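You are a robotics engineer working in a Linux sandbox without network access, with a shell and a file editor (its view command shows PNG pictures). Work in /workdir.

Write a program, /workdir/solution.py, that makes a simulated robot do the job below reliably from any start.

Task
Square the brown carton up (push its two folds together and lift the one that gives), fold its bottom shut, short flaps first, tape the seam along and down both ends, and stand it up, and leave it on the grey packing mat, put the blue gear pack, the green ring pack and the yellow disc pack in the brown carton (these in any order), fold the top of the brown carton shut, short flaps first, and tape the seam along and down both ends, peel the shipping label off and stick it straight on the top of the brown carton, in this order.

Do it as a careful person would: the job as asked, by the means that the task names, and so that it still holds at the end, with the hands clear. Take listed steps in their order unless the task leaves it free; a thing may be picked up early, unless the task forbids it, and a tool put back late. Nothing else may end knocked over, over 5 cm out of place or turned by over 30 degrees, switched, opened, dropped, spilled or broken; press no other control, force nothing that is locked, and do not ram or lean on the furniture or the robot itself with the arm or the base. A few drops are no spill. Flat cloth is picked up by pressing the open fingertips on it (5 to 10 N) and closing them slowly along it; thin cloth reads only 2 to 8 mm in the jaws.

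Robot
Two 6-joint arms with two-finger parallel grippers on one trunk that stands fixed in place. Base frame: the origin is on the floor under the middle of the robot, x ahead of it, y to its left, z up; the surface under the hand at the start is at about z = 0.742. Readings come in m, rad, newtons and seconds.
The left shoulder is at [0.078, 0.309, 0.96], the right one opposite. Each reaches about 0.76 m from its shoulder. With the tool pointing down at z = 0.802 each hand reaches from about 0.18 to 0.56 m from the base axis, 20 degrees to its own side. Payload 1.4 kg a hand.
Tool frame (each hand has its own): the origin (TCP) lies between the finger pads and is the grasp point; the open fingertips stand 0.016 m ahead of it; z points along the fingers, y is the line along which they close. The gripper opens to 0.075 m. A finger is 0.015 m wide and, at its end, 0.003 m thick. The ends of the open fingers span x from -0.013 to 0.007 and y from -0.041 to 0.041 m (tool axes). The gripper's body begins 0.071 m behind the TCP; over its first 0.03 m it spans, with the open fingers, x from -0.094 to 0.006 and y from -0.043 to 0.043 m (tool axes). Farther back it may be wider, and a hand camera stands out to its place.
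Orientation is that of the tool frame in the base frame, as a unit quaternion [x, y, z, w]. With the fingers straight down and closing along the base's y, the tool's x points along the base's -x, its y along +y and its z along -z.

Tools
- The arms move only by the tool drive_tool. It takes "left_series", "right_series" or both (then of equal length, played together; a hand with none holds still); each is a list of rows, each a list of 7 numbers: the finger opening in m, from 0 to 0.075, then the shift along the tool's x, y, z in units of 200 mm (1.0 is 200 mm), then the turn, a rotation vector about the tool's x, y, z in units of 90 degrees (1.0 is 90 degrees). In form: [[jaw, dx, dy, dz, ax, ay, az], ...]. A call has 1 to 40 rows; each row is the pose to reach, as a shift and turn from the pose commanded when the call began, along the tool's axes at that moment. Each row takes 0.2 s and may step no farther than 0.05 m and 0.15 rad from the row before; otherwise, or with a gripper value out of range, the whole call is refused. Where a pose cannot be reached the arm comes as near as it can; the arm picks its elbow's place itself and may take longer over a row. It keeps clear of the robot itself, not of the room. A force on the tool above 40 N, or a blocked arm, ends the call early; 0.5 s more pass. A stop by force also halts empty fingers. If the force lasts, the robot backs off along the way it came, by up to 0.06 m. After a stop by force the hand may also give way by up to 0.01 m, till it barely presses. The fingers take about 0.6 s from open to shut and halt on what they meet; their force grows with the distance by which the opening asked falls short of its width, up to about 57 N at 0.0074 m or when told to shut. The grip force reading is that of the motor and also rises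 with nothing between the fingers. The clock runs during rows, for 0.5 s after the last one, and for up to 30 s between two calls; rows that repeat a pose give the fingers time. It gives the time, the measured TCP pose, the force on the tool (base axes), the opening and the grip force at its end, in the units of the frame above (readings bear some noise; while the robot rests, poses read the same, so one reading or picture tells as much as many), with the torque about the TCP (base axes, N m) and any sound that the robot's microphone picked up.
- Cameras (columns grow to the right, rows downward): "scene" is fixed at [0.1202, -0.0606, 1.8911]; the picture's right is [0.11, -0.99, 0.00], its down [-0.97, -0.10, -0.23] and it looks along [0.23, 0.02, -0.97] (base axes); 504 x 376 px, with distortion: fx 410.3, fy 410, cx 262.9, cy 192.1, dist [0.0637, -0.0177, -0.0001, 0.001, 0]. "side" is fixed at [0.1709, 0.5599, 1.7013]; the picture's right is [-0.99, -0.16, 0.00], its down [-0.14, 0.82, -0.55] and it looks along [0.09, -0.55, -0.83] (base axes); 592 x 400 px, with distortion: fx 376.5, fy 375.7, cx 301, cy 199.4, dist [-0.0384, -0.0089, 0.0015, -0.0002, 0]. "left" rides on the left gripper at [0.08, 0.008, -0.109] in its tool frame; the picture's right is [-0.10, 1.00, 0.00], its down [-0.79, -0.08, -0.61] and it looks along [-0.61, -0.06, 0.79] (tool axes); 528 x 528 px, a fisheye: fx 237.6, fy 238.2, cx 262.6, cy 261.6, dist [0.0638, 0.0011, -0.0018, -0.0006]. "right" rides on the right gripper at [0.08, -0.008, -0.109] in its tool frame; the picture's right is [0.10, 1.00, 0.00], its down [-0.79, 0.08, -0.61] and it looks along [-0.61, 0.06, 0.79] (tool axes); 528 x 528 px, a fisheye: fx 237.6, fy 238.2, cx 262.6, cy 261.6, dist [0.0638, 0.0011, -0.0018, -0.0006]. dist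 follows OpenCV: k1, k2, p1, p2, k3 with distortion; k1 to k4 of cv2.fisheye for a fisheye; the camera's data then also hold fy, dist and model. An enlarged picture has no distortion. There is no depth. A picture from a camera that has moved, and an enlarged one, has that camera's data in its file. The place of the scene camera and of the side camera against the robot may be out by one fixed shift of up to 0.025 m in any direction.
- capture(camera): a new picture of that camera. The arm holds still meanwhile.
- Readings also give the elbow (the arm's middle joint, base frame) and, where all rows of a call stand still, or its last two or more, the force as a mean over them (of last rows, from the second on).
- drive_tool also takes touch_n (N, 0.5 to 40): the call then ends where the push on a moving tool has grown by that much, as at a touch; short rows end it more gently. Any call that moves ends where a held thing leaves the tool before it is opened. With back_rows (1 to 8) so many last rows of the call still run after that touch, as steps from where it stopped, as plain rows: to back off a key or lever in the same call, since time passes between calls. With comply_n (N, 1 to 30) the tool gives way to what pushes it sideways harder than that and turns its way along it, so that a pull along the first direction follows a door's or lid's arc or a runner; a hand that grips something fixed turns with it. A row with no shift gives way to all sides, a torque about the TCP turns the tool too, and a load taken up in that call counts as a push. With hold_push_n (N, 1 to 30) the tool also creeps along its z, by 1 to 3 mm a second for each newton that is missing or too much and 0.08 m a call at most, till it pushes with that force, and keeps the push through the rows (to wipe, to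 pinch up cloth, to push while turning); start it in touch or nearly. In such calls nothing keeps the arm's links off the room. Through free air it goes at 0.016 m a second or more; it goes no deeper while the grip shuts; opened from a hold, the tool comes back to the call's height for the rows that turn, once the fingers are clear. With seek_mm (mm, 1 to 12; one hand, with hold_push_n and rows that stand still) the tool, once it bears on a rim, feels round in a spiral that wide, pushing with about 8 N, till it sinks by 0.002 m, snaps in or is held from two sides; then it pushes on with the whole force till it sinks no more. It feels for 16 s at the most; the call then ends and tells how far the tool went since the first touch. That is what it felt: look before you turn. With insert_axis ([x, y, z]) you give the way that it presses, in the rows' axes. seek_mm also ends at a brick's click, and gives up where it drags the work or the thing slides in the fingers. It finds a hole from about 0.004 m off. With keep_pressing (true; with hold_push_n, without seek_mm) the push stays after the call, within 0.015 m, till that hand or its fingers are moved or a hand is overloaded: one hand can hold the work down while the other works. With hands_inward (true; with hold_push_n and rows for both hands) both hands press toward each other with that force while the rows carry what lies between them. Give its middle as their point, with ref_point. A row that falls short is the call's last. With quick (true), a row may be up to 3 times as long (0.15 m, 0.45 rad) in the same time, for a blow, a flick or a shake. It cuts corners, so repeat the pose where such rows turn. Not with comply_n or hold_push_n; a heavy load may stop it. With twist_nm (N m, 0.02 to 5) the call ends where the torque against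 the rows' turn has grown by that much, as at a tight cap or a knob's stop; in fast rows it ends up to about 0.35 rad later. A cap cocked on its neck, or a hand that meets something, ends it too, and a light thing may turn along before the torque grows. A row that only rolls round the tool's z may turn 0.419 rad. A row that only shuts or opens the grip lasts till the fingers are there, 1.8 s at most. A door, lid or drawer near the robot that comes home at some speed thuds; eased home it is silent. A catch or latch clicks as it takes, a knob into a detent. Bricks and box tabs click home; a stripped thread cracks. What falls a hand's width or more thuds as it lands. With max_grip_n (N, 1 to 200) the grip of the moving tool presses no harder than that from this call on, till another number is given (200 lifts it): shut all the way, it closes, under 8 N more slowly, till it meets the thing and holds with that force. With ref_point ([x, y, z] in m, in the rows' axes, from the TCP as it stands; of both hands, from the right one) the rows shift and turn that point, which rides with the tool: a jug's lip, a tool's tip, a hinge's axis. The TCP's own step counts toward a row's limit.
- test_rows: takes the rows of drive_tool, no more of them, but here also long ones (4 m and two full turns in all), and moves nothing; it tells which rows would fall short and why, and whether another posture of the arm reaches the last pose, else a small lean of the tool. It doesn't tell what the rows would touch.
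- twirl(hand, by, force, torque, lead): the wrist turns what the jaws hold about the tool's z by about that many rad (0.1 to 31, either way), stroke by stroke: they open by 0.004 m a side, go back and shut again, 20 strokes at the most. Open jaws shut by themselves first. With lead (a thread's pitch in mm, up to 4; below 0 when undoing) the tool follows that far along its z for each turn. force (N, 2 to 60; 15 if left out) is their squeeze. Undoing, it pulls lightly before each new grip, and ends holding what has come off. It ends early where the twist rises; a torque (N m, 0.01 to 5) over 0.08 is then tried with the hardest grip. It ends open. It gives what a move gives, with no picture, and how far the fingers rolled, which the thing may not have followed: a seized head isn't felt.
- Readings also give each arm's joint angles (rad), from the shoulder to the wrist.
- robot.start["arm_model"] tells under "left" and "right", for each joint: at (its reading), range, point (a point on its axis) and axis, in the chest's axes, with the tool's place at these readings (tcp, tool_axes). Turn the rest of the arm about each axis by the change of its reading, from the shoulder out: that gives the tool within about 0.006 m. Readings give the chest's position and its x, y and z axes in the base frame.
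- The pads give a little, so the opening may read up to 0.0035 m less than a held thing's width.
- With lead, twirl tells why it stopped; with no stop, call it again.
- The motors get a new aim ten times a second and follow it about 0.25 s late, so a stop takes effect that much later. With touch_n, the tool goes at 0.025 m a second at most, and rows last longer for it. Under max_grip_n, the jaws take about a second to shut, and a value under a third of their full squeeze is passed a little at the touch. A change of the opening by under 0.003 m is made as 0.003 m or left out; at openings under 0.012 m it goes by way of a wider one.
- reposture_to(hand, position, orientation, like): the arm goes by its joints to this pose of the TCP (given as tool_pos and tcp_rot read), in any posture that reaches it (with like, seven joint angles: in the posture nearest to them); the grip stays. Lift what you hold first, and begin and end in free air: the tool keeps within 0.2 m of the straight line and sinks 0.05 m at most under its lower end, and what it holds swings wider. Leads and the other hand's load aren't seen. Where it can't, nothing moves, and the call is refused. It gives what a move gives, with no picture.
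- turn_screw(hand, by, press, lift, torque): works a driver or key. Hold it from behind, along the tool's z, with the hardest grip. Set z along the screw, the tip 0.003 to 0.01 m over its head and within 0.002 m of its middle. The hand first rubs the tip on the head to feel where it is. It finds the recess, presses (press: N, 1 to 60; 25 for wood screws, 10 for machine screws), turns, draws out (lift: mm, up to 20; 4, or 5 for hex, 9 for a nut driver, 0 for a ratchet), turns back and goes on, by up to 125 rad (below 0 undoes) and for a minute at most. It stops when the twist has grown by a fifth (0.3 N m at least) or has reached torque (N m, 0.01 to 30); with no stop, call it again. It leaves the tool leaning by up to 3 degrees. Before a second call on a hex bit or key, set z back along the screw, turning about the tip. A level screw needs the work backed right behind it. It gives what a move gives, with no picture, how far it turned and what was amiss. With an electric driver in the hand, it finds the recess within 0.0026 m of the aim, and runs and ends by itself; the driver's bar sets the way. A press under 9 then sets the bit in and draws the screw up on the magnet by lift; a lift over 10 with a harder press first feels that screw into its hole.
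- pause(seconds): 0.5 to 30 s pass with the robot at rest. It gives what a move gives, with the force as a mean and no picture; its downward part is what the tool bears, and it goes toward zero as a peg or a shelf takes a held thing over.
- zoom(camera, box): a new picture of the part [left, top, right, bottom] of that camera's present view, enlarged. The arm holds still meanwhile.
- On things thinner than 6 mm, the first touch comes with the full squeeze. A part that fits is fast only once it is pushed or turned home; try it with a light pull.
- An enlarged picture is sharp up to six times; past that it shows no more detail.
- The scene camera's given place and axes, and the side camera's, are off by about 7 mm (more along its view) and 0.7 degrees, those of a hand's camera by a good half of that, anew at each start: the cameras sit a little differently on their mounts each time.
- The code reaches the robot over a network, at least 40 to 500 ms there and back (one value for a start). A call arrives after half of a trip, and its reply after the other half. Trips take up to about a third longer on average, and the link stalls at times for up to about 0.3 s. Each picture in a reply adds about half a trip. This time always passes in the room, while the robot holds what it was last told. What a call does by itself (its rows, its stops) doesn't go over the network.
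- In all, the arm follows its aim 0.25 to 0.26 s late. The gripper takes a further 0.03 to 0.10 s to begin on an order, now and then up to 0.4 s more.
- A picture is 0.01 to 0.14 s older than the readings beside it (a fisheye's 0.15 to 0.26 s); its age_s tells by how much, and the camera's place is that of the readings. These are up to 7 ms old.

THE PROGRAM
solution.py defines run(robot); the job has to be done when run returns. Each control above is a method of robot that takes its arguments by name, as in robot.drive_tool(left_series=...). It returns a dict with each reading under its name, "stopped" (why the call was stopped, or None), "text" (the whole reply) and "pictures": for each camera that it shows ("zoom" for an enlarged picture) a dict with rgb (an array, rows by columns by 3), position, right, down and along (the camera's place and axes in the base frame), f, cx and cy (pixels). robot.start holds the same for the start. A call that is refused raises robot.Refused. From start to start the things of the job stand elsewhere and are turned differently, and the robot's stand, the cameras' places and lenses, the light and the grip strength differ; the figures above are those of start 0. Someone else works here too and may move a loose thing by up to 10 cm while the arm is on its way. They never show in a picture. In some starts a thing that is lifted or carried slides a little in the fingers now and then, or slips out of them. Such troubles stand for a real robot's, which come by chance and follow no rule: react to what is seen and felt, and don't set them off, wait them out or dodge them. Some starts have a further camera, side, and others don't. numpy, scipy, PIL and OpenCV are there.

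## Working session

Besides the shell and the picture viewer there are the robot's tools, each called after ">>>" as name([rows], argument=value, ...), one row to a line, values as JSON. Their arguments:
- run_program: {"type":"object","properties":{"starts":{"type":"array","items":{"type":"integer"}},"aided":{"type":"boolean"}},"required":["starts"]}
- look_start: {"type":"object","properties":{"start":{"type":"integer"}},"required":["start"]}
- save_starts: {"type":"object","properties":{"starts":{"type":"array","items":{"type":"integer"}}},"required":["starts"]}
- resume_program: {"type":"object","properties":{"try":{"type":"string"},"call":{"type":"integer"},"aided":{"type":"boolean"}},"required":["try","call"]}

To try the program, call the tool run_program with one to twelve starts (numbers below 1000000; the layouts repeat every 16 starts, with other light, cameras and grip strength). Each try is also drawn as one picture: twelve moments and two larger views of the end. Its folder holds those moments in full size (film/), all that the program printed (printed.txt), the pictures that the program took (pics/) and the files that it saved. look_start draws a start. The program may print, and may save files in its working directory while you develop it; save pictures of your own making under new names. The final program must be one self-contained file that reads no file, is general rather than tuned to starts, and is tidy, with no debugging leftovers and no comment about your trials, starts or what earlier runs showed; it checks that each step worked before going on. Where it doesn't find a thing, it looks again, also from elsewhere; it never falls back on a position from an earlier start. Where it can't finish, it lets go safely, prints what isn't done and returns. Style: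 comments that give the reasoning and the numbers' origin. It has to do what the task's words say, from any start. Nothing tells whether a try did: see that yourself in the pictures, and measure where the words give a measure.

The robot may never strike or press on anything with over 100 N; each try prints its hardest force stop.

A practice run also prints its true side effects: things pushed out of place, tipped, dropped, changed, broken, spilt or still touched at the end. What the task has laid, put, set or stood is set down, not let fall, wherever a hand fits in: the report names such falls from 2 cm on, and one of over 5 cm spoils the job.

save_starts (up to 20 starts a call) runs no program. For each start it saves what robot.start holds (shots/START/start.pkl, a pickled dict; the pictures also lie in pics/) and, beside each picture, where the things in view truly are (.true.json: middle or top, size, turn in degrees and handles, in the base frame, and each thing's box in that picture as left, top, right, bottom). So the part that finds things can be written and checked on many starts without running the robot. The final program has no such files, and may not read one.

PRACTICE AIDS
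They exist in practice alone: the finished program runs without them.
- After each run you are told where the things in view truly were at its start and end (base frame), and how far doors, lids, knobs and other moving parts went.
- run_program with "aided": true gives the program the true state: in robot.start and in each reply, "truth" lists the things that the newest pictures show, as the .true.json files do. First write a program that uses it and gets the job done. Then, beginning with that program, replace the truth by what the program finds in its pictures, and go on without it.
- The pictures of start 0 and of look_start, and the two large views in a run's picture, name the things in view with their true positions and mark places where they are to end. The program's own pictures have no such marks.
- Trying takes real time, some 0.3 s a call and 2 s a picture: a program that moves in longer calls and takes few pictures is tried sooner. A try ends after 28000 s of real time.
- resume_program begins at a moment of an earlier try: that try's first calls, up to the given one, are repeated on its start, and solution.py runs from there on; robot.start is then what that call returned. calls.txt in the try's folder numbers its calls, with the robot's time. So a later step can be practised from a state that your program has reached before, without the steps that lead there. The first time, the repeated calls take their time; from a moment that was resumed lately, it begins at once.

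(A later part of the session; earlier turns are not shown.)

View /workdir/tmp/a.png

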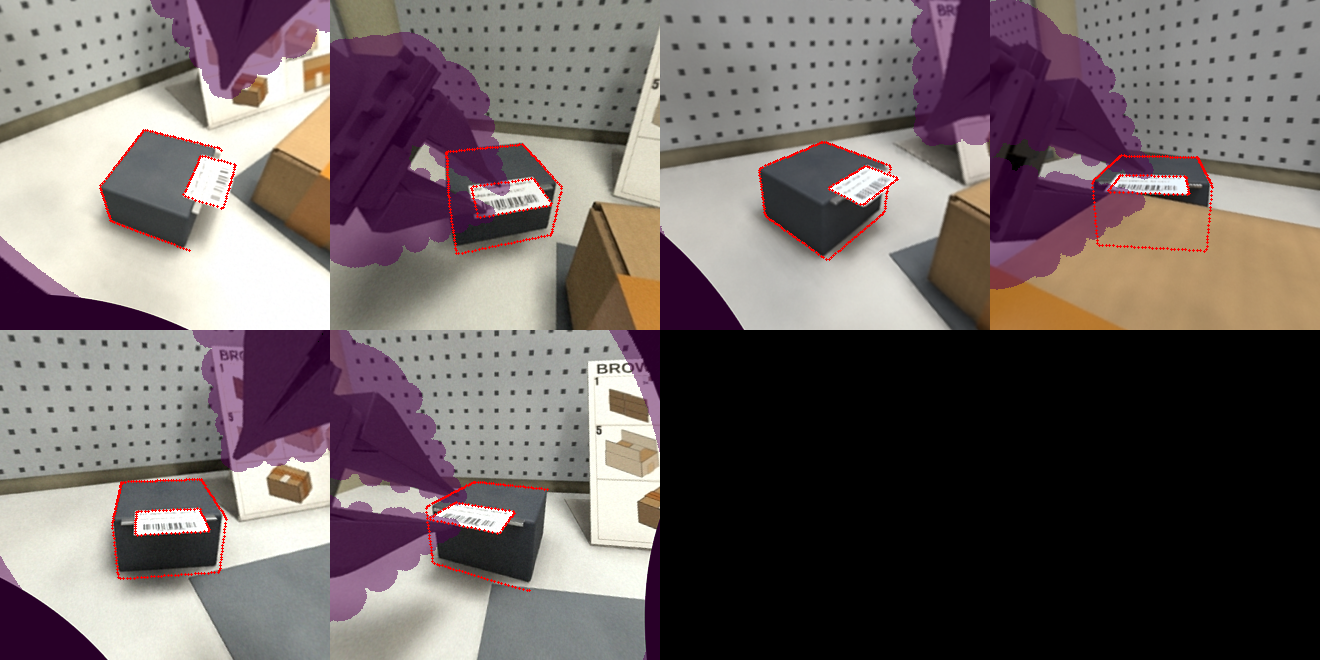

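```bash
cd /workdir && wc -l prog/*.py && cat prog/p4_things.py
```

```text
   143 prog/p0_geometry.py
   312 prog/p1_arm.py
   222 prog/p2_drive.py
   377 prog/p3_vision.py
   473 prog/p4_things.py
   250 prog/p5_carton.py
   224 prog/p6_flaps.py
   310 prog/p7_tape.py
   255 prog/p8_fill.py
   345 prog/p9_job.py
   154 prog/pz_dev.py
  3065 total
# ---------------------------------------------------------------------------------------------------------
# The things of the job, as sets of boxes that are fitted to the pictures
# ---------------------------------------------------------------------------------------------------------
def cast(eye, points, frames, halves):
    """Where the rays from the eye through the points enter each box: 1 is at the point, inf is a miss."""
    turned = np.swapaxes(axes(frames), -1, -2).astype(np.float32)
    start = turned @ (eye - place(frames))[..., None].astype(np.float32)
    pace = 1 / (turned @ (points - eye).T.astype(np.float32) + 1e-9)
    middle, reach = -start * pace, halves[:, :, None].astype(np.float32) * np.abs(pace)
    enter, leave = (middle - reach).max(-2), (middle + reach).min(-2)
    return np.where((enter < leave) & (enter > 0), enter, np.float32(np.inf))


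def box_edges(halves, spacing):
    """Points along the edges of boxes: the box's number, the place, the direction, and both faces' normals."""
    rows = []
    for part, half in enumerate(halves):
        for k, i, j in itertools.product(range(3), (-1, 1), (-1, 1)):
            along, one, two = np.roll(np.eye(3), -k, 0) * vec(1, i, j)[:, None]
            count = int(2 * half[k] / spacing)
            rows += [np.r_[part, (one + two + along * u) * half, along, one, two]
                     for u in (np.arange(count) + 0.5) / max(count, 1) * 2 - 1]
    rows = np.array(rows)
    return (rows[:, 0].astype(int), *np.split(rows[:, 1:], 4, 1))


class Thing:
    """A rigid thing. `parts` are its boxes: colour, pose in the thing's frame, half sizes. `unseen` are more
    boxes, which count only for keeping clear; `spheres` stand for it while it is carried."""

    def __init__(self, name, parts, rest_z, spacing=0.006, unseen=(), mass=0, spheres=None):
        self.name, self.rest_z, self.unseen, self.mass, self.spheres = name, rest_z, unseen, mass, spheres
        self.colours, self.local, self.halves = (np.array(column) for column in zip(*parts))
        self.edges = box_edges(self.halves, spacing)
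        self.pose, self.form = None, np.zeros(0)        # `form` holds the angles of what can move in it
        self.share = 0                                  # of its outline that fitted at the last look
        self.rest = np.eye(4)                           # how it lies, if a fall has turned it out of its flat pose

    def layout(self, form):
        return self.local

    def frames(self, x):
        """The poses of its boxes, for a twist from where it is thought to be, followed by a form."""
        return nudged(self.pose, x[..., :6])[..., None, :, :] @ self.layout(x[..., 6:])

    def boxes(self):
        return list(zip(self.pose @ self.layout(self.form), self.halves)) + [
            (self.pose @ frame, half) for frame, half in self.unseen]

    def corners(self):
        signs = np.array(list(itertools.product((-1, 1), repeat=3)))
        return np.vstack([carry(frame, signs * half) for frame, half in self.boxes()])

    def outline(self, view, frames):
        """The visible edges beyond which the camera sees the room, another colour or something well behind."""
        part, local, along, one, two = self.edges
        eye, R = place(view.frame), axes(frames)[part]
        points, first, second = (np.einsum("nij,nj->ni", R, v) for v in (local, one, two))
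        points += place(frames)[part]
        rim = ((eye - points) * first).sum(1) * ((eye - points) * second).sum(1) < 0
        part, local, along, one, two, points, first, second = (
            column[rim] for column in (*self.edges, points, first, second))
        inside, outside = (cast(eye, points + way * (first + second), frames, self.halves) for way in (-5e-4, 5e-4))
        distance = norm(points - eye)
        alone = np.isinf(outside.min(0)) | (self.colours[outside.argmin(0)] != self.colours[part])
        keep = ((1 - inside.min(0)) * distance < 0.004) & (alone | ((outside.min(0) - 1) * distance > 0.015))
        colours, alone = self.colours[part[keep]], alone[keep]

        def accept(log_inside, log_outside):
            good = np.zeros(log_inside.shape[:-1], bool)
            for colour in set(colours):
                mine = colours == colour
                good[mine] = view.coloured(log_inside[mine], colour, pale=True) & ~(
                    alone[mine, None] & view.coloured(log_outside[mine], colour))
            return good

        return part[keep], local[keep], along[keep], (one + two)[keep], accept

    def likeness(self, views, spread, rng):
        """A score for guesses: the rays through the thing that show its colour, less those that don't."""
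        corners = self.corners()
        points = rng.uniform(corners.min(0) - spread - 0.015, corners.max(0) + spread + 0.015, (300, 3))
        shown = [np.array([view.shows(points, colour) for colour in self.colours]) for view in views]
        rays = np.arange(len(points))
        most = max(sum((s[0] > 0).sum() for s in shown), 20)

        def score(guesses):
            total = 0
            for view, colours in zip(views, shown):
                depth = cast(place(view.frame), points, self.frames(guesses), self.halves)
                total = total + (colours[depth.argmin(-2), rays] * np.isfinite(depth.min(-2))).sum(-1)
            return total / most

        return lambda guesses: np.concatenate([score(g) for g in np.array_split(guesses, len(guesses) // 100 + 1)])

    def fit(self, views, sd, counts=(), reaches=(6, 4, 3, 2), pivot=None):
        """Corrects pose and form, which may be off by about `sd` (a twist about its origin or a `pivot`, then the
        form's angles). With `counts` a rough search by its colour comes first."""
        x = mean = np.r_[np.zeros(6), self.form]
        modes = np.diag(sd)
        modes[3:6, :3] = 0 if pivot is None else np.cross(modes[3:6, 3:6], place(self.pose) - pivot)
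        cov, rng = modes.T @ modes, np.random.default_rng(0)
        if counts:
            x = search(self.likeness(views, 1.5 * sd[:3], rng), mean, cov, counts, rng)
        x, _, self.share = refine(views, self.frames, self.outline, x, mean, cov, reaches)
        self.pose, self.form = nudged(self.pose, x[:6]), x[6:]
        return self.share

    def merit(self, views):
        """How well the last fit explains the pictures; a true one gives 0.7 or more as a rule."""
        return self.share

    def spots(self, views, mat):
        """The places on the table where most pictures show its colour, at about the height of its middle; the
        likeliest first."""
        points = carry(mat, np.moveaxis(np.mgrid[-0.2:0.3:0.008, -0.56:0.6:0.008, 0:1], 0, -1)[:, :, 0])
        points[..., 2] = self.rest_z
        votes = np.array([view.shows(points, self.colours[0]) for view in views])
        agreed = np.where(votes > 0, votes, 1.5 * votes).sum(0) / (np.abs(votes).sum(0) + 1 + len(views) / 8)
        size = max(np.sort(self.halves[0])[1] / 0.008, 2)
        agreed = ndimage.gaussian_filter(np.maximum(agreed, 0), 0.7 * size)
        peaks = (agreed == ndimage.maximum_filter(agreed, int(3 * size))) & (agreed > max(0.05, agreed.max() / 4))
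        return points[peaks][np.argsort(-agreed[peaks])[:3]]


def on_table(shift, yaw):
    """The doubt of a pose on the table; its height and tilt are known but for errors of the cameras."""
    return np.r_[shift, shift, 0.0015, np.radians([0.5, 0.5, yaw])]


def nearest_views(views, point, count):
    return sorted((view for view in views if view.sees(point)), key=lambda v: norm(place(v.frame) - point))[:count]


# Sizes of the packs, the gun and the feeder were measured in pictures.
PACK_SIZES = {"blue": vec(0.092, 0.048, 0.028), "green": vec(0.094, 0.048, 0.03), "yellow": vec(0.05, 0.05, 0.028)}
PACK_MASSES = {"blue": 0.35, "green": 0.3, "yellow": 0.2}       # weighed in the hand, like the gun
# The gun's frame: x from the handle to the head, y away from the roller's side, z along the roll's axis.
ROLL, ROLLER, HANDLE = vec(0.0368, 0.009, 0.001), vec(0.1415, -0.0505, 0), vec(-0.087, -0.018, 0)
# The feeder's frame: the label sticks out toward -y.
LABEL_HALF, LABEL_PLACE = vec(0.036, 0.023, 0.0003), vec(0, -0.06, 0.038)


def new_pack(colour):
    size = PACK_SIZES[colour]
    end = (size[0] - size[1]) / 2 * X
    return Thing(colour + " pack", [(colour, np.eye(4), size / 2)], TABLE_Z + size[2] / 2, 0.004,
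                 mass=PACK_MASSES[colour], spheres=beads(-end, end, 3, 0.028))


def new_gun():
    roll = [("orange", pose(ROLL, turn(Z, angle)), vec(0.053, 0.0106, 0.024)) for angle in np.arange(8) * 22.5]
    spheres = np.vstack([np.c_[ROLL + turn(Z, np.arange(6) * 60) @ X * 0.028, np.full(6, 0.029)],
                         beads(HANDLE - X * 0.055, HANDLE + X * 0.055, 5, 0.017),
                         *(beads(ROLLER + Z * z, vec(0.1, -0.025, z), 3, 0.015) for z in (-0.016, 0.016))])
    return Thing("gun", roll + [("red", pose(HANDLE), vec(0.064, 0.0095, 0.0155))], TABLE_Z + 0.029,
                 unseen=[(pose((0.12, -0.04, 0)), vec(0.033, 0.023, 0.029))], mass=0.38, spheres=spheres)


def new_feeder():
    parts = [("dark", np.eye(4), vec(0.06, 0.059, 0.0375)), ("white", pose(LABEL_PLACE), LABEL_HALF)]
    return Thing("feeder", parts, TABLE_Z + 0.0375, 0.004)


# The carton, measured in pictures: length and width between its creases, thickness, and the flaps' length.
# The long flaps' creases lie 4 mm farther out than those of the short ones.
LENGTH, WIDTH, THICK, FLAP = 0.22, 0.15, 0.0035, 0.075
LONG_CREASE, SHORT_CREASE = 0.0505, 0.0466
FRICTION = 0.5      # of card on the mat, or under a pack
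FORM = "shear", "front", "right", "back", "left"


class Carton(Thing):
    """Its frame has x along its length and z toward the end that is being worked on. That end points up when
    the carton stands, and toward the flat pose's -y when it lies. The form holds the angle between its walls
    (90 when square), then the fold of the four flaps of that end and of the far end (0 open, 90 shut), in the
    order front (-y), right (+x), back, left."""

    def __init__(self):
        lengths, creases = (LENGTH, WIDTH) * 2, (LONG_CREASE, SHORT_CREASE) * 2
        walls = [vec(length, THICK, 2 * crease) / 2 for length, crease in zip(lengths, creases)]
        flaps = [vec(length - 0.007, THICK, FLAP) / 2 for length in lengths]
        super().__init__("carton", [("card", np.eye(4), half) for half in walls + flaps + flaps], MAT_Z, 0.008)
        self.form, self.standing = np.r_[2.0, np.zeros(8)], False

    def layout(self, form):
        shear, none = form[..., 0], 0 * form[..., 0]
        side = np.stack([cosd(shear), sind(shear), none], -1) * WIDTH / 2
        # A lying carton rests on its front wall, so its middle sinks as it shears.
        middle = np.stack([none, (sind(shear) - 1) * WIDTH / 2 * (not self.standing), none], -1)
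        walls = np.stack([pose(middle + offset, turn(Z, angle)) for offset, angle in (
            (-side, none), (X * LENGTH / 2, shear), (side, none + 180), (-X * LENGTH / 2, shear + 180))], -3)
        walls = walls @ pose(-Y * THICK / 2)
        creases = np.outer((LONG_CREASE, SHORT_CREASE) * 2, Z)
        near = walls @ pose(creases, turn(X, -form[..., 1:5])) @ pose(Z * FLAP / 2)
        far = walls @ pose(-creases, turn(X, form[..., 5:9])) @ pose(-Z * FLAP / 2)
        return np.concatenate([walls, near, far], -3)

    def posed(self, pose=None, **angles):
        """A copy that stands otherwise; `angles` may name shear, front, right, back and left."""
        other = copy.copy(self)
        other.pose = self.pose if pose is None else pose
        other.form = np.array([angles.get(name, now) for name, now in itertools.zip_longest(FORM, self.form)])
        return other

    def crease(self, flap):
        """The frame of a flap's crease, by name: x along it, y into the carton, z along the open flap."""
        side = FORM.index(flap) - 1
        return self.pose @ self.layout(self.form)[side] @ pose(Z * self.halves[side, 2])

    def angle(self, name):
        return self.form[FORM.index(name)]

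    def evidence(self, views, flap, angles):
        """How well each angle of a flap explains the pictures: by the edges that show where they should, and by the
        card's colour where no other part lies behind. The weights were fitted to some 900 pictured flaps."""
        part = 3 + FORM.index(flap)
        frames = self.pose @ self.layout(np.array([self.posed(**{flap: angle}).form for angle in angles]))
        edges = [sum((found[0] == part).sum() - 0.6 * (sought == part).sum() for found, sought in (
            match(view, self.outline, state, 2) for view in views)) for state in frames]
        rng, total = np.random.default_rng(0), ndimage.gaussian_filter1d(edges, 0.5)
        points = np.vstack([carry(frame, rng.uniform(-1, 1, (12, 3)) * self.halves[part]) for frame in frames[:, part]])
        for view in views:
            eye, shown = place(view.frame), np.maximum(*(view.shows(points, colour) for colour in ("card", "orange")))
            alone = np.isinf(np.delete(cast(eye, points, frames[0], self.halves), part, 0).min(0))
            hit = np.isfinite(cast(eye, points, frames[:, part], self.halves[[part] * len(angles)]))
            total += hit @ (alone * shown * np.where(shown > 0, 10, 27)) / len(angles)
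        return total

    def scan(self, views, flaps, trust):
        """Tries every angle of these flaps, which stand about alike. A hidden one stays as it is thought to be."""
        angles = np.arange(-20, 170 if flaps[0] in ("left", "right") else 96, 2.5)
        scores = [self.evidence(views, flap, angles) - 4 * (angles > 115)
                  + trust * np.exp(-((angles - self.angle(flap)) / 8) ** 2) for flap in flaps]
        apart = np.abs(angles - angles[ndimage.maximum_filter1d(scores, 5).sum(0).argmax()]) > 6
        self.form = self.posed(**{flap: angles[(score - 1e3 * apart).argmax()] for flap, score in zip(flaps, scores)}).form

    def tape_shows(self, views):
        """Whether the tape's colour shows along the middle of the standing carton's top, if any picture tells."""
        line = carry(self.foot, np.c_[np.linspace(-0.09, 0.09, 10), np.zeros(10), np.full(10, self.corners()[:, 2].max() - MAT_Z)])
        return sum(view.shows(line, "orange").sum() for view in views) > 0

    def merit(self, views):
        """Wrong states share many edges with the true one, so its silhouette has to fit, too. Only the tape tells
        which end of a half-shut carton is up."""
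        corners = self.corners()
        points = np.random.default_rng(0).uniform(corners.min(0) - (0.04, 0.04, 0), corners.max(0) + 0.04, (2000, 3))
        frames, both, either = self.pose @ self.layout(self.form), 0, 1
        for view in views:
            hit = np.isfinite(cast(place(view.frame), points, frames, self.halves).min(0))
            shown = np.where(hit, np.maximum(*(view.shows(points, colour) for colour in ("card", "orange"))), view.shows(points, "card"))
            both, either = both + (hit & (shown > 0)).sum(), either + (hit & (shown < 0) | (shown > 0)).sum()
        upside_down = self.standing and self.form[1] < 20 and self.tape_shows(views)
        return self.share - 2 * max(0.9 - both / either, 0) - 0.3 * upside_down

    def half_turned(self):
        """The same carton, with front and back, and right and left, named the other way round."""
        other = self.posed(self.pose @ pose(0 * Z, turn(Z, 180)))
        other.form = self.form[[0, 3, 4, 1, 2, 7, 8, 5, 6]]
        return other

    def turned_over(self):
        """The same carton, worked on at its other end. It has yet to be laid somewhere."""
        other = copy.copy(self)
        other.form = np.r_[180 - self.form[0], self.form[[7, 6, 5, 8, 3, 2, 1, 4]]]
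        return other

    def tumbled(self):
        """How the half-shut carton may come to rest near its place: on either end, or on a long wall."""
        shut_up, open_up = (self.turned_over(), self) if self.form[5] > 45 else (self, self.turned_over())
        states = [copy.copy(state) for state in (shut_up, open_up, open_up, open_up)]
        for state, yaw, standing in zip(states, (0, 0, 0, 180), (True, True, False, False)):
            state.lay(*place(self.pose)[:2], wrap(self.yaw + 90, 180) - 90 + yaw, standing)
        return states

    def lay(self, x, y, yaw, standing):
        """Thinks of it as resting on the mat there."""
        self.standing = standing
        height = LONG_CREASE + (THICK / 2 if self.form[5] > 45 else FLAP) if standing else WIDTH / 2 + THICK
        self.pose = flat_pose(x, y, yaw, MAT_Z + height) @ pose(0 * Z, turn(X, 0 if standing else 90))

    @property
    def yaw(self):
        return heading(self.pose[:3, 0])

    @property
    def foot(self):
        """The flat pose on the mat under its middle."""
        return flat_pose(*place(self.pose)[:2], self.yaw, MAT_Z)


def find_anywhere(thing, views, mat, good=0.55):
    """Finds a thing that rests on the table, wherever and however it is turned. Its colour tells about where
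    it is; the likeliest turns are then fitted one by one, till the share `good` of its outline fits."""
    rng, fits, form = np.random.default_rng(0), [(0, thing.pose, thing.form)], thing.form
    # The carton's ends look much alike, so once it is known it isn't thought to have swapped them.
    yaw, span = (thing.yaw, math.pi) if isinstance(thing, Carton) and thing.pose is not None else (0, 2 * math.pi)
    for point in thing.spots(views, mat):
        near = nearest_views(views, point, 4)
        if not near or fits[-1][0] > good:
            continue
        thing.pose, thing.form = pose(point) @ thing.rest, form
        if isinstance(thing, Carton):
            thing.lay(*point[:2], yaw, thing.standing)
        size, start = np.ptp(thing.corners(), axis=0).max(), thing.pose
        guesses = np.tile(np.r_[np.zeros(6), form], (8, 120, 1))
        guesses[..., 5] = (np.arange(-4, 4)[:, None] + rng.random((8, 120))) * span / 8
        guesses[..., :3] = rng.normal(0, 0.008 + 0.1 * size, (8, 120, 3)) * (1, 1, 0) - spin(
            Z, guesses[..., 5]) @ (place(thing.local[0]) * (1, 1, 0))
        scores = thing.likeness(near, size * vec(0.3, 0.3, 0), rng)(np.vstack(guesses)).reshape(8, -1)
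        for sector in np.argsort(-scores.max(1)):
            thing.pose, thing.form = nudged(start, guesses[sector, scores[sector].argmax(), :6]), form
            thing.fit(near, np.r_[on_table(0.015, 12), np.full(len(form), 0.5)], (300, 120, 120))
            # What can't be reached is of no use, and most likely one of the leaflet's pictures.
            reached = not thing.mass or min(norm((place(thing.pose) - base)[:2]) for base in ARM_BASE.values()) < 0.76
            fits.append((thing.share * reached, thing.pose, thing.form))
            if fits[-1][0] > good:
                break
    thing.share, thing.pose, thing.form = max(fits, key=lambda fit: fit[0])
    return thing.share


def face_flat_right(carton, views):
    """A flat carton's outline is the same after a half turn, but the dark slots between its upper flaps lie off
    its middle, toward the left fold."""
    darkness = []
    for way in (1, -1):
        lines = np.array([[(way * (WIDTH - LENGTH) / 2 + x, side * y, 0.011) for x in np.arange(-6, 7) * 0.002]
                          for side in (-1, 1) for y in np.arange(0.06, 0.12, 0.01)])
        points = carry(carton.foot, lines)
        dips = [(np.median(log, -1) - log.min(-1))[view.sees(points).all(-1)]
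                for view in views for log in [view.sample(view.log[..., 1], view.project(points))]]
        darkness.append(np.concatenate(dips + [[0]]).mean())
    note('   slots', fmt(darkness, 1, 2), level=2)  #dev
    if darkness[1] > darkness[0]:
        carton.lay(*place(carton.pose)[:2], carton.yaw + 180, False)
        carton.fit(views, np.r_[on_table(0.004, 2), np.full(9, 0.5)])


def look_from(rig, arm, points, distance=(0.22, 0.42), elevation=(35, 80), avoid=(), facing=0 * Z):
    """Takes the hand by a short way to where its camera shows the points and much of the mat's outline, and
    takes a picture. It keeps away from the places of the views `avoid`, and toward the side `facing`."""
    for farther in (0, 0.08, 0.2):
        tools, share = viewpoints(rig, arm, points, np.add(distance, farther), np.subtract(elevation, (50 * farther, 0)))
        if len(tools) > 3:
            break
    else:
        raise Mishap(f"the {arm.name} camera finds no place to look from")
    way = norm((arm.joints(tools)[0] - arm.joints(arm.aim)[0]) * (1, 1, 1, 0.6, 0.6, 0.4))
    merit = 4 * share + in_sight(arm, tools, carry(rig.mat, MAT_POINTS[::6])) - 0.5 * way
    eyes = carry(tools, camera_place(arm.name))
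    merit += 5 * unit(eyes - points.mean(0)) @ facing
    for view in avoid:
        merit -= np.exp(-(norm(eyes - place(view.frame)) / 0.15) ** 2)
    rig.travel(arm, tools[merit.argmax()])
    arm.idle = True
    return take_view(rig, arm)


def see(rig, thing, arms, shift=0.008, yaw=4, form=(), scan=(), others=(), lost=False):
    """Looks at a thing with the cameras of these arms and corrects its pose, which may be off by about so much
    (m, degrees), and its form. The flaps named in `scan` may have any angle, and `others` are further states in
    which it may be. If none of them fits there, they are sought farther off, and at last, or at once if it is `lost`,
    all over the table."""
    size, guesses, seen = np.ptp(thing.corners(), axis=0).max(), [thing, *others], []
    for attempt in range(3):
        for arm in arms:
            seen.append(look_from(rig, arm, guesses[0].corners(), (0.12 + 0.35 * size, 0.22 + 0.7 * size), avoid=seen))
        views, fits = seen[-len(arms):], []
        for effort in range(2 * lost, 3):
            for trial in map(copy.copy, guesses):
                if effort == 2:
                    find_anywhere(trial, views, rig.mat, 0.7 if lost else 0.55)
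                sd = np.r_[on_table(shift + 0.035 * (effort == 1), yaw + 10 * (effort == 1)), form]
                trial.fit(views, sd, (1000, 400, 400, 400) * (effort == 1), (10, 7, 5, 3, 2))
                if scan:
                    trial.scan(views, scan, 4)
                    for flap in [flap for flap in FORM[1:] if effort and flap not in scan]:
                        trial.scan(views, [flap], 15)
                    trial.fit(views, np.r_[on_table(0.003, 2), np.full(9, 2)], reaches=(3, 2))
                fits.append((trial.merit(views), trial))
            merit, best = max(fits, key=lambda fit: fit[0])
            note('   fits', fmt([f for f, _ in fits], 1, 2), level=2 - (effort > 0))  #dev
            if merit > max(0.66 - 0.04 * effort - 0.06 * attempt, 0.61 * lost):
                report(rig, best, views, (thing.pose, thing.form))  #dev
                vars(thing).update(vars(best))
                return views
        for arm in rig.arms:
            around = carry(rig.mat, MAT_POINTS[::4] - 0.25 * MIRROR[arm.name] * Y)
            seen.append(look_from(rig, arm, around, (0.3, 0.55), avoid=seen))
        guesses = sorted(map(copy.copy, guesses), key=lambda guess: -find_anywhere(guess, seen, rig.mat))
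    raise Mishap(f"the {thing.name} is not to be seen")


def confirm(rig, arm, thing):
    """A last look from where the hand waits, since someone may have moved the thing meanwhile. Gives the small
    correction by which the hand's way has to be moved."""
    view, before = take_view(rig, arm), (thing.pose, thing.form)
    thing.fit([view], np.r_[on_table(0.004, 2), np.full(len(thing.form), 1)], reaches=(12, 8, 5, 3))
    report(rig, thing, [view], before)  #dev
    if thing.share < 0.25 or norm(place(thing.pose) - place(before[0])) > 0.012:
        thing.pose, thing.form = before
        raise Mishap(f"the {thing.name} is no longer where it was")
    return thing.pose @ inverse(before[0])


# ---------------------------------------------------------------------------------------------------------
# Picking up and setting down
# ---------------------------------------------------------------------------------------------------------
def hovering(T, height=0.06):
    return shifted(T, height * Z)


def poised(T):
    """Where the hand waits before a grip: above it and, if the hand leans, a little back, which takes less reach."""
    return hovering(T, 0.035) @ pose(-0.03 * Z)


def pick_up(rig, arm, thing, grip, opening, widths, squeeze=200, snug=np.eye(4)):
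    """Takes a thing at the tool pose `grip`, where it has one of the `widths` or one between them, and lifts it a
    little. `snug` is the turn that the shutting jaws give it, in its own frame."""
    arm.point = TIP
    rig.travel(arm, poised(grip), opening)
    grip = confirm(rig, arm, thing) @ grip
    rig.settle(arm, blend(grip, poised(grip), 0.55), 0.002)
    rig.settle(arm, grip, 0.002, step=0.012)
    rig.set_jaw(arm, 0, max_grip_n=squeeze)
    if not np.min(widths) - 0.006 < arm.gap < np.max(widths) + 0.006:
        rig.set_jaw(arm, opening)
        rig.move({arm: poised(grip)})
        raise Mishap(f"the {thing.name} wasn't caught")
    rig.things.remove(thing)
    arm.held, arm.load, arm.source = thing, inverse(arm.pose) @ thing.pose @ snug, (thing.pose, opening)
    rig.move({arm: blend(grip, poised(grip), 0.7)}, step=0.012, rest=1)
    see_held(rig, arm)


def see_held(rig, arm):
    """Corrects how the load sits in the hand: it sinks round the fingers' pads and may slide between them."""
    thing, view = arm.held, take_view(rig, arm)
    view.frame, thing.pose = view.mount, arm.load
    before = arm.load, thing.form  #dev
    thing.fit([view], np.r_[0.004, 0.002, 0.002, np.radians([0.5, 4, 1])], reaches=(24, 16, 10, 6, 4, 3), pivot=0 * Z)
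    report(rig, thing, [view], before)  #dev
    if thing.share > 0.2:
        arm.load = thing.pose
    thing.pose = arm.pose @ arm.load


def set_down(rig, arm, goal, opening, above=0, tips=False):
    """Lowers the load from just over its goal till it rests there (or is so much above), and draws the hand up. If
    it then `tips` over, the fingers are drawn out from under it first, and its pose is no longer known."""
    thing, arm.point = arm.held, place(arm.load)
    T = hovering(goal, above) @ inverse(arm.load)
    rig.settle(arm, hovering(T, 0.012), 0.002, step=0.012)
    rig.move({arm: shifted(arm.aim, -0.013 * Z)}, step=0.004)
    arm.held = None
    rig.things.append(thing)
    # Were the aim left lower than the load lets the hand go, the fingers would hit the table on opening.
    rig.move({arm: hovering(arm.aim, max(-arm.lag()[2] - 0.003, 0))}, least=2, rest=1)
    thing.pose = flat_pose(*place(arm.pose @ arm.load)[:2], heading((arm.pose @ arm.load)[:3, 0]), place(goal)[2])
    rig.set_jaw(arm, opening)
    if tips:
        rig.move({arm: arm.aim @ pose(-0.04 * Z)}, step=0.01)
        thing.share = 0
    rig.move({arm: poised(arm.aim)}, step=0.015)
    arm.idle = True


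def put_back(rig, arm):
    rig.travel(arm, hovering(arm.source[0]) @ inverse(arm.load))
    see_held(rig, arm)
    set_down(rig, arm, *arm.source)
```

```bash
cd /workdir && cat prog/p9_job.py
```

```text
# ---------------------------------------------------------------------------------------------------------
# The job
# ---------------------------------------------------------------------------------------------------------
# A fit or a search that finds nothing to work with fails with one of the latter two.
TROUBLES = Mishap, ValueError, IndexError


def back_off(rig):
    """After a mishap: ends both hands' pushes at once, takes note of a load that has slipped out, and draws clear."""
    for arm in rig.arms:
        if not arm.in_step:
            rig.regain_step(arm)
    with contextlib.suppress(Mishap):
        rig.move({arm: arm.pose for arm in rig.arms}, dict.fromkeys(rig.arms, 0 * Z), least=2, rest=3)
    for arm in rig.arms:
        if arm.held and arm.gap < 0.01:
            thing, arm.held, fell = arm.held, None, arm.pose @ arm.load
            thing.pose, thing.share = flat_pose(*place(fell)[:2], heading(fell[:3, 0]), thing.rest_z), 0
            rig.things.append(thing)
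        with contextlib.suppress(Mishap):
            if not arm.held and arm.gap > 0.001:
                rig.set_jaw(arm, np.clip(arm.gap, 0.025, OPEN))
            if np.delete(arm.body(), np.s_[HAND_SPHERES:ARM_SPHERES], 0)[:, 2].min() < 1:
                away = hovering(arm.aim @ pose(-0.02 * Z * (not arm.held)), 0.02)
                way = [T for T in (away, hovering(away, 0.04)) if arm.joints(T)[1] > 0.05]
                # Where the hand can't go straight up, the shoulder alone lifts it.
                rig.move({arm: way or arm.tool(arm.joints(arm.aim)[0] + (0, -0.12, 0, 0, 0, 0))}, step=0.012)
    for arm in rig.arms:
        if not arm.held:
            with contextlib.suppress(Mishap):
                rig.park(arm)


class Job:
    """Each step looks, and tells that its goal is reached or else acts once."""

    def __init__(self, robot):
        self.rig = Rig(robot)
        self.carton, self.gun, self.feeder = Carton(), new_gun(), new_feeder()
        self.packs = [new_pack(colour) for colour in ("green", "blue", "yellow")]
        self.packed = {}        # the poses of the packs that are in the carton, in the frame of its foot
        self.views, self.flat_place, self.gun_home, self.gun_stand = [], None, None, None
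        self.doubt = None       # about the carton, since it was last seen
        self.fussy = False      # about the carton's place: so it is after a mishap, till the carton has been moved
        self.count = 0          # of the steps that are done
        self.tries = 0          # of an act that the present step doesn't repeat without end

    def steps(self):
        """What is to be done, how, and in how many rounds at most."""
        def closing(end):
            return [(f"fold the {flap} {end} flap", functools.partial(self.fold, flap), 9)
                    for flap in ("left", "right", "back", "front")] + [(f"tape the {end}", self.tape, 16)]

        return [("find the things", self.survey, 6), ("make room", self.make_room, 8),
                ("slide the flat carton into reach", self.slide, 9), ("square the carton up", self.square, 8),
                ("stand it on its top", self.stand, 5), *closing("bottom"),
                ("lay the gun aside", self.lay_gun_aside, 6), ("stand the carton up", self.turn_over, 9),
                *((f"put the {pack.name} in", functools.partial(self.stow, pack), 16) for pack in self.packs),
                *closing("top"), ("stick the label on", self.label, 5), ("leave the carton on the mat", self.leave, 2),
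                ("put the gun back", self.return_gun, 10)]

    def look(self):
        if self.doubt is not None:
            see_carton(self.rig, self.carton, **self.doubt)
        self.doubt = None
        for pack, at in self.packed.items():
            pack.pose = self.carton.foot @ at

    def room(self, space, ample):
        """The gap between a box and the feeder with its label, as far as it matters."""
        part, local = self.feeder.edges[:2]
        points = carry(self.feeder.pose, place(self.feeder.local[part]) + local)
        return min(box_gaps(np.c_[points, 0 * part], space).min(), ample)

    def goal(self, posture):
        """Where the carton is to stand: on the mat, where both hands reach it and the leaflet, the gun and the label leave
        room. Bottom up it may stand partly beside the mat."""
        x, y, _ = place(self.rig.mat)
        if posture == "bottom up":
            x, y = max(0.44, x - 0.14), min(-0.165, y + 0.14)
        else:
            x, y = np.clip(0.44, x - 0.075, x + 0.075), np.clip(-0.165, y - 0.09, y + 0.09)
        return max(flat_pose(x, y - np.arange(8) * 0.01, -85.5, MAT_Z), key=lambda foot: 0.15 * foot[1, 3] + self.room(
            (foot, vec(LENGTH / 2 + THICK, WIDTH / 2 + THICK, 0.18)), 0.025))

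    def squaring_room(self, foot):
        """When the flat carton is squared up, its left wall leans out by 45 degrees."""
        wall = foot @ pose(-X * (WIDTH + LENGTH) / 2, turn(Y, -45))
        return self.room((wall @ pose((0.05, 0, WIDTH / 2)), vec(0.05, LONG_CREASE + FLAP, WIDTH / 2)), 0.009)

    def flat_goal(self):
        """The pose for squaring up that leaves the label most room, of those at which both hands have enough."""
        x, y, _ = place(self.rig.mat)
        x, y = np.clip(0.49, x - 0.06, x + 0.05), np.clip(-0.12, y + 0.06, y + 0.09)
        changes = np.array(list(itertools.product((0, -0.012, 0.015), -0.012 * np.arange(7), (0, 7))))
        feet = flat_pose(*(changes + (x, y, -96)).T, MAT_Z) @ pose(X * WIDTH / 2)
        feet = shifted(feet, -np.outer(np.maximum(toward_leaflet(self.rig, self.carton, feet), 0), X))
        merits = [self.squaring_room(foot) - 0.15 * norm(change * (1, 1, 0.003)) for foot, change in zip(feet, changes)]

        def tried(foot):
            carton = self.carton.posed(shear=2)
            carton.lay(*place(foot)[:2], heading(foot[:3, 0]), False)
            plan_squaring(self.rig, carton, 0.26)
            return foot

        return first_of(tried, [*feet[np.argsort(merits)[::-1]], feet[0]])

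    def off(self, goal, shift, yaw):
        return (np.abs(place(goal) - place(self.carton.foot))[:2] > shift).any() or abs(
            wrap(self.carton.yaw - heading(goal[:3, 0]))) > yaw

    def overhang(self):
        """How far the carton's walls stand out over the mat's edge."""
        return (np.abs(carry(inverse(self.rig.mat), self.carton.corners()[:32])) - MAT_HALF)[:, :2].max()

    def survey(self):
        rig, things = self.rig, [self.carton, self.gun, self.feeder, *self.packs]
        if not self.views:
            self.views = get_bearings(rig)
        missing = [thing for thing in things if thing.share < 0.42 and find_anywhere(thing, self.views, rig.mat) < 0.42]
        note('   found', *(t.name + ' %.2f' % t.share for t in things))  #dev
        if missing:
            for arm in rig.arms:
                around = carry(rig.mat, MAT_POINTS[::4] - 0.25 * MIRROR[arm.name] * Y)
                self.views.append(look_from(rig, arm, around, (0.3, 0.55), avoid=self.views))
            return False
        face_flat_right(self.carton, nearest_views(self.views, place(self.carton.pose), 6))
        report(rig, self.carton, [], (self.carton.pose, 0))  #dev
        rig.things, self.views, self.gun_home = things, [], self.gun.pose
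        del rig.boxes["unseen"]
        return True

    def see_pack(self, pack):
        first_of(lambda arm: see(self.rig, pack, [arm], 0.015, 8), self.rig.arms[::1 if pack.pose[1, 3] > 0.13 else -1])

    def make_room(self):
        """Moves a pack that the standing carton would come too near to, for its own sake or for the hand's."""
        rig, ends = self.rig, [self.goal(posture) for posture in ("bottom up", "upright")]
        space = blend(*ends, 0.5), vec(LENGTH / 2 + 0.005, WIDTH / 2 + 0.005 + norm(place(ends[0]) - place(ends[1])) / 2, 0.18)
        for pack in self.packs:
            gap = box_gaps(carry_spheres(pack.pose, pack.spheres), space).min()
            rig.boxes["carton's space"] = space
            hindered = gap < 0.025 or gap < 0.06 and upright_grips(rig, pack, alike(pack, np.arange(4) / 4)).max() < 0.5
            spots, handy = free_spots(rig, pack) if hindered else (None, None)
            del rig.boxes["carton's space"]
            if hindered:
                self.see_pack(pack)
                return bring_pack(rig, pack, handy if len(handy) else spots)
        return True

    def slide(self):
        self.look()
        goal = self.flat_place = self.flat_goal() if self.flat_place is None else self.flat_place
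        roomy = self.squaring_room(self.carton.foot) > self.squaring_room(goal) - 0.009
        if self.tries == 2 or roomy and not self.off(goal, *((0.008, 3) if self.fussy else ((0.015, 0.02), 6))):
            self.tries = 0
            return True
        self.tries += not self.off(goal, (0.015, 0.02), 6)      # a slide comes out within some 6 mm
        self.doubt = dict(shift=0.02, yaw=8, shear=0.5)
        slide_flat(self.rig, self.carton, goal)

    def square(self):
        self.look()
        shear = self.carton.angle("shear")
        if shear > 75:
            return True
        if shear < 15 and self.fussy and not self.slide():
            return False
        self.doubt = dict(shear=10, others=[copy.copy(self.carton)])
        square_up(self.rig, self.carton)

    def stand(self):
        self.look()
        if self.carton.standing:
            return True
        self.doubt = dict(shift=0.015, others=[copy.copy(self.carton)])
        stand_up(self.rig, self.carton, self.goal("bottom up"))

    def in_place(self):
        """Draws the carton back by a long flap if the work has shifted it, unless tape holds that flap down."""
        self.look()
        carton, upright = self.carton, self.carton.form[5] > 45
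        goal = self.goal("upright" if upright else "bottom up")
        astray = self.off(goal, *((0.01, 3) if self.fussy else (0.025, 8))) or upright and self.overhang() > 0.015
        if astray and carton.angle("front") < 60:
            self.doubt, self.fussy = dict(shift=0.015), False
            drag_carton(self.rig, carton, goal, sum(pack.mass for pack in self.packed))
        return self.doubt is None

    def fold(self, flap):
        self.look()
        # The packs keep a short flap from going down as far as in the empty carton.
        if self.carton.angle(flap) > (36 if flap in ("front", "back") else 72 if self.packed else 85):
            return True
        if self.in_place():
            self.doubt = dict(shift=0.015, yaw=6, scan=[flap])
            if flap in ("front", "back"):
                fold_long_flap(self.rig, self.carton, flap)
            elif flap == "left" and not self.packed and abs(self.carton.angle("shear") - 90) > 2.5 and not self.tries:
                self.tries = 1
                true_up(self.rig, self.carton)
            else:
                self.tries = 0
                fold_short_flap(self.rig, self.carton, flap, not self.packed)

    def tape(self):
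        rig, gun = self.rig, self.gun
        self.look()
        if self.tries and (tape_lies(rig, self.carton) or self.tries == 3 and self.carton.angle("front") > 75):
            return True
        for flap in ("back", "front"):      # the fingers that hold the flaps shut have to land outside their edges
            if self.carton.angle(flap) < 33:
                return self.fold(flap)
        if not self.in_place():
            return False
        rig.park(rig.left)
        see_gun(rig, gun)
        if not can_take_gun(rig, gun):
            return move_gun(rig, gun, self.gun_home, False)
        self.gun_stand = gun.pose if self.gun_stand is None else self.gun_stand
        pick_up(rig, rig.right, gun, gun.pose @ WORKING_GRIP, HANDLE_OPENING, HANDLE_WIDTH)
        rig.right.source = self.gun_stand, HANDLE_OPENING
        taping = Taping(rig, self.carton, not self.packed)
        self.doubt = dict(shift=0.015, yaw=6, scan=["front", "back"])
        taping.begin()
        taping.finish()
        self.tries += 1
        taping.part()

    def lay_gun_aside(self):
        """The gun has been put back by now. If it slipped on the way, it may lie where the carton is to swing."""
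        rig, gun = self.rig, self.gun
        if gun.share == 0:
            see_gun(rig, gun)
        if box_gaps(carry_spheres(gun.pose, gun.spheres), (self.carton.foot, vec(0.17, 0.2, 0.2))).min() > 0:
            return True
        move_gun(rig, gun, self.gun_home, False)

    def return_gun(self):
        see_gun(self.rig, self.gun)
        miss = twist_between(self.gun.pose, self.gun_home)
        if norm(miss[:2]) < 0.02 and norm(miss[3:]) < math.radians(12):
            return True
        move_gun(self.rig, self.gun, self.gun_home, True)

    def turn_over(self):
        self.look()
        carton = self.carton
        if carton.standing and carton.form[5] > 45:
            return True
        self.doubt = dict(shift=0.015, yaw=6, others=carton.tumbled())
        if carton.pose[0, 2] < -0.6:        # its open end faces the robot
            stand_up(self.rig, carton, self.goal("upright"))
        else:
            roll_over(self.rig, carton, self.goal("bottom up"))

    def fetch(self, pack):
        """Brings a pack to where the right hand can take it upright. If there's no room, the nearest other one gives way."""
        spots = free_spots(self.rig, pack)[1]
        if not len(spots):
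            pack = min((other for other in self.packs if other is not pack and other not in self.packed),
                       key=lambda other: norm(place(other.pose) - ARM_BASE["right"]))
            self.see_pack(pack)
            spots = free_spots(self.rig, pack)[0]
            spots = spots[norm(place(spots) - place(pack.pose)) > 0.12]
        bring_pack(self.rig, pack, spots)

    def stow(self, pack):
        rig, carton, (first, second, _) = self.rig, self.carton, self.packs
        if not self.in_place():
            return False
        if pack.share == 0 and inside(carton, pack) is not None:    # it has slipped out over the carton
            look_inside(rig, carton, pack)
            if pack.share < 0.3:
                self.see_pack(pack)
        at = inside(carton, pack)
        if at is not None:
            self.packed[pack] = inverse(carton.foot) @ pack.pose
            if pack is not first or abs(at[1]) > WIDTH / 2 - pack.halves[0, 1] - 0.007:
                return True
            del self.packed[pack]
            push_aside(rig, carton, pack, np.sign(at[1]))
        else:
            self.see_pack(pack)
            likes = alike(pack, np.arange(4) / 4)
            free = upright_grips(rig, pack, likes)
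            if free.max() < 0.4:
                return self.fetch(pack)
            rig.park(rig.left)
            take_pack(rig, rig.right, pack, likes[free.argmax()], pack_grip(pack))
            across = 0.008 if pack is first else -0.008 * np.sign(inside(carton, first)[1])
            lower_pack(rig, carton, across, FLOOR + 2 * second.halves[0, 2] * (pack not in (first, second)))
        look_inside(rig, carton, pack)

    def label(self):
        rig = self.rig
        self.look()
        if label_shows(rig, self.carton):
            return True
        see(rig, self.feeder, [rig.left])
        labelling = first_of(lambda arm: Labelling(rig, arm, self.feeder, self.carton), rig.arms)
        labelling.peel()
        mark(self, 'peeled')  #dev
        self.doubt = {}
        labelling.stick()
        labelling.smooth()

    def leave(self):
        self.look()
        return self.overhang() < 0.04

    def empty_hands(self):
        for arm in self.rig.arms:
            if arm.held:
                put_back(self.rig, arm)

    def achieve(self, what, step, rounds):
        for _ in range(rounds):
            try:
                self.empty_hands()
                if step():
                    return True
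            except TROUBLES as trouble:
                print(f"Trouble with the step '{what}': {trouble}.")
                if not isinstance(trouble, Mishap): print('END', __import__('traceback').format_exc()[-500:])  #dev
                self.fussy = True
                back_off(self.rig)
        return False

    def work(self):
        steps = self.steps()
        while self.count < len(steps) and self.achieve(*steps[self.count]):
            self.count, self.tries, self.fussy = self.count + 1, 0, False
            mark(self, steps[self.count - 1][0])  #dev
            if self.count == STOP[0]: return  #dev
        undone = [what for what, _, _ in steps[self.count:]]
        if not self.achieve("draw the hands clear", lambda: [self.rig.park(arm) for arm in self.rig.arms], 3):
            undone.append("draw the hands clear")
        print("Not done: " + "; ".join(undone) if undone else "The job is done.")


def run(robot):
    Job(robot).work()
```

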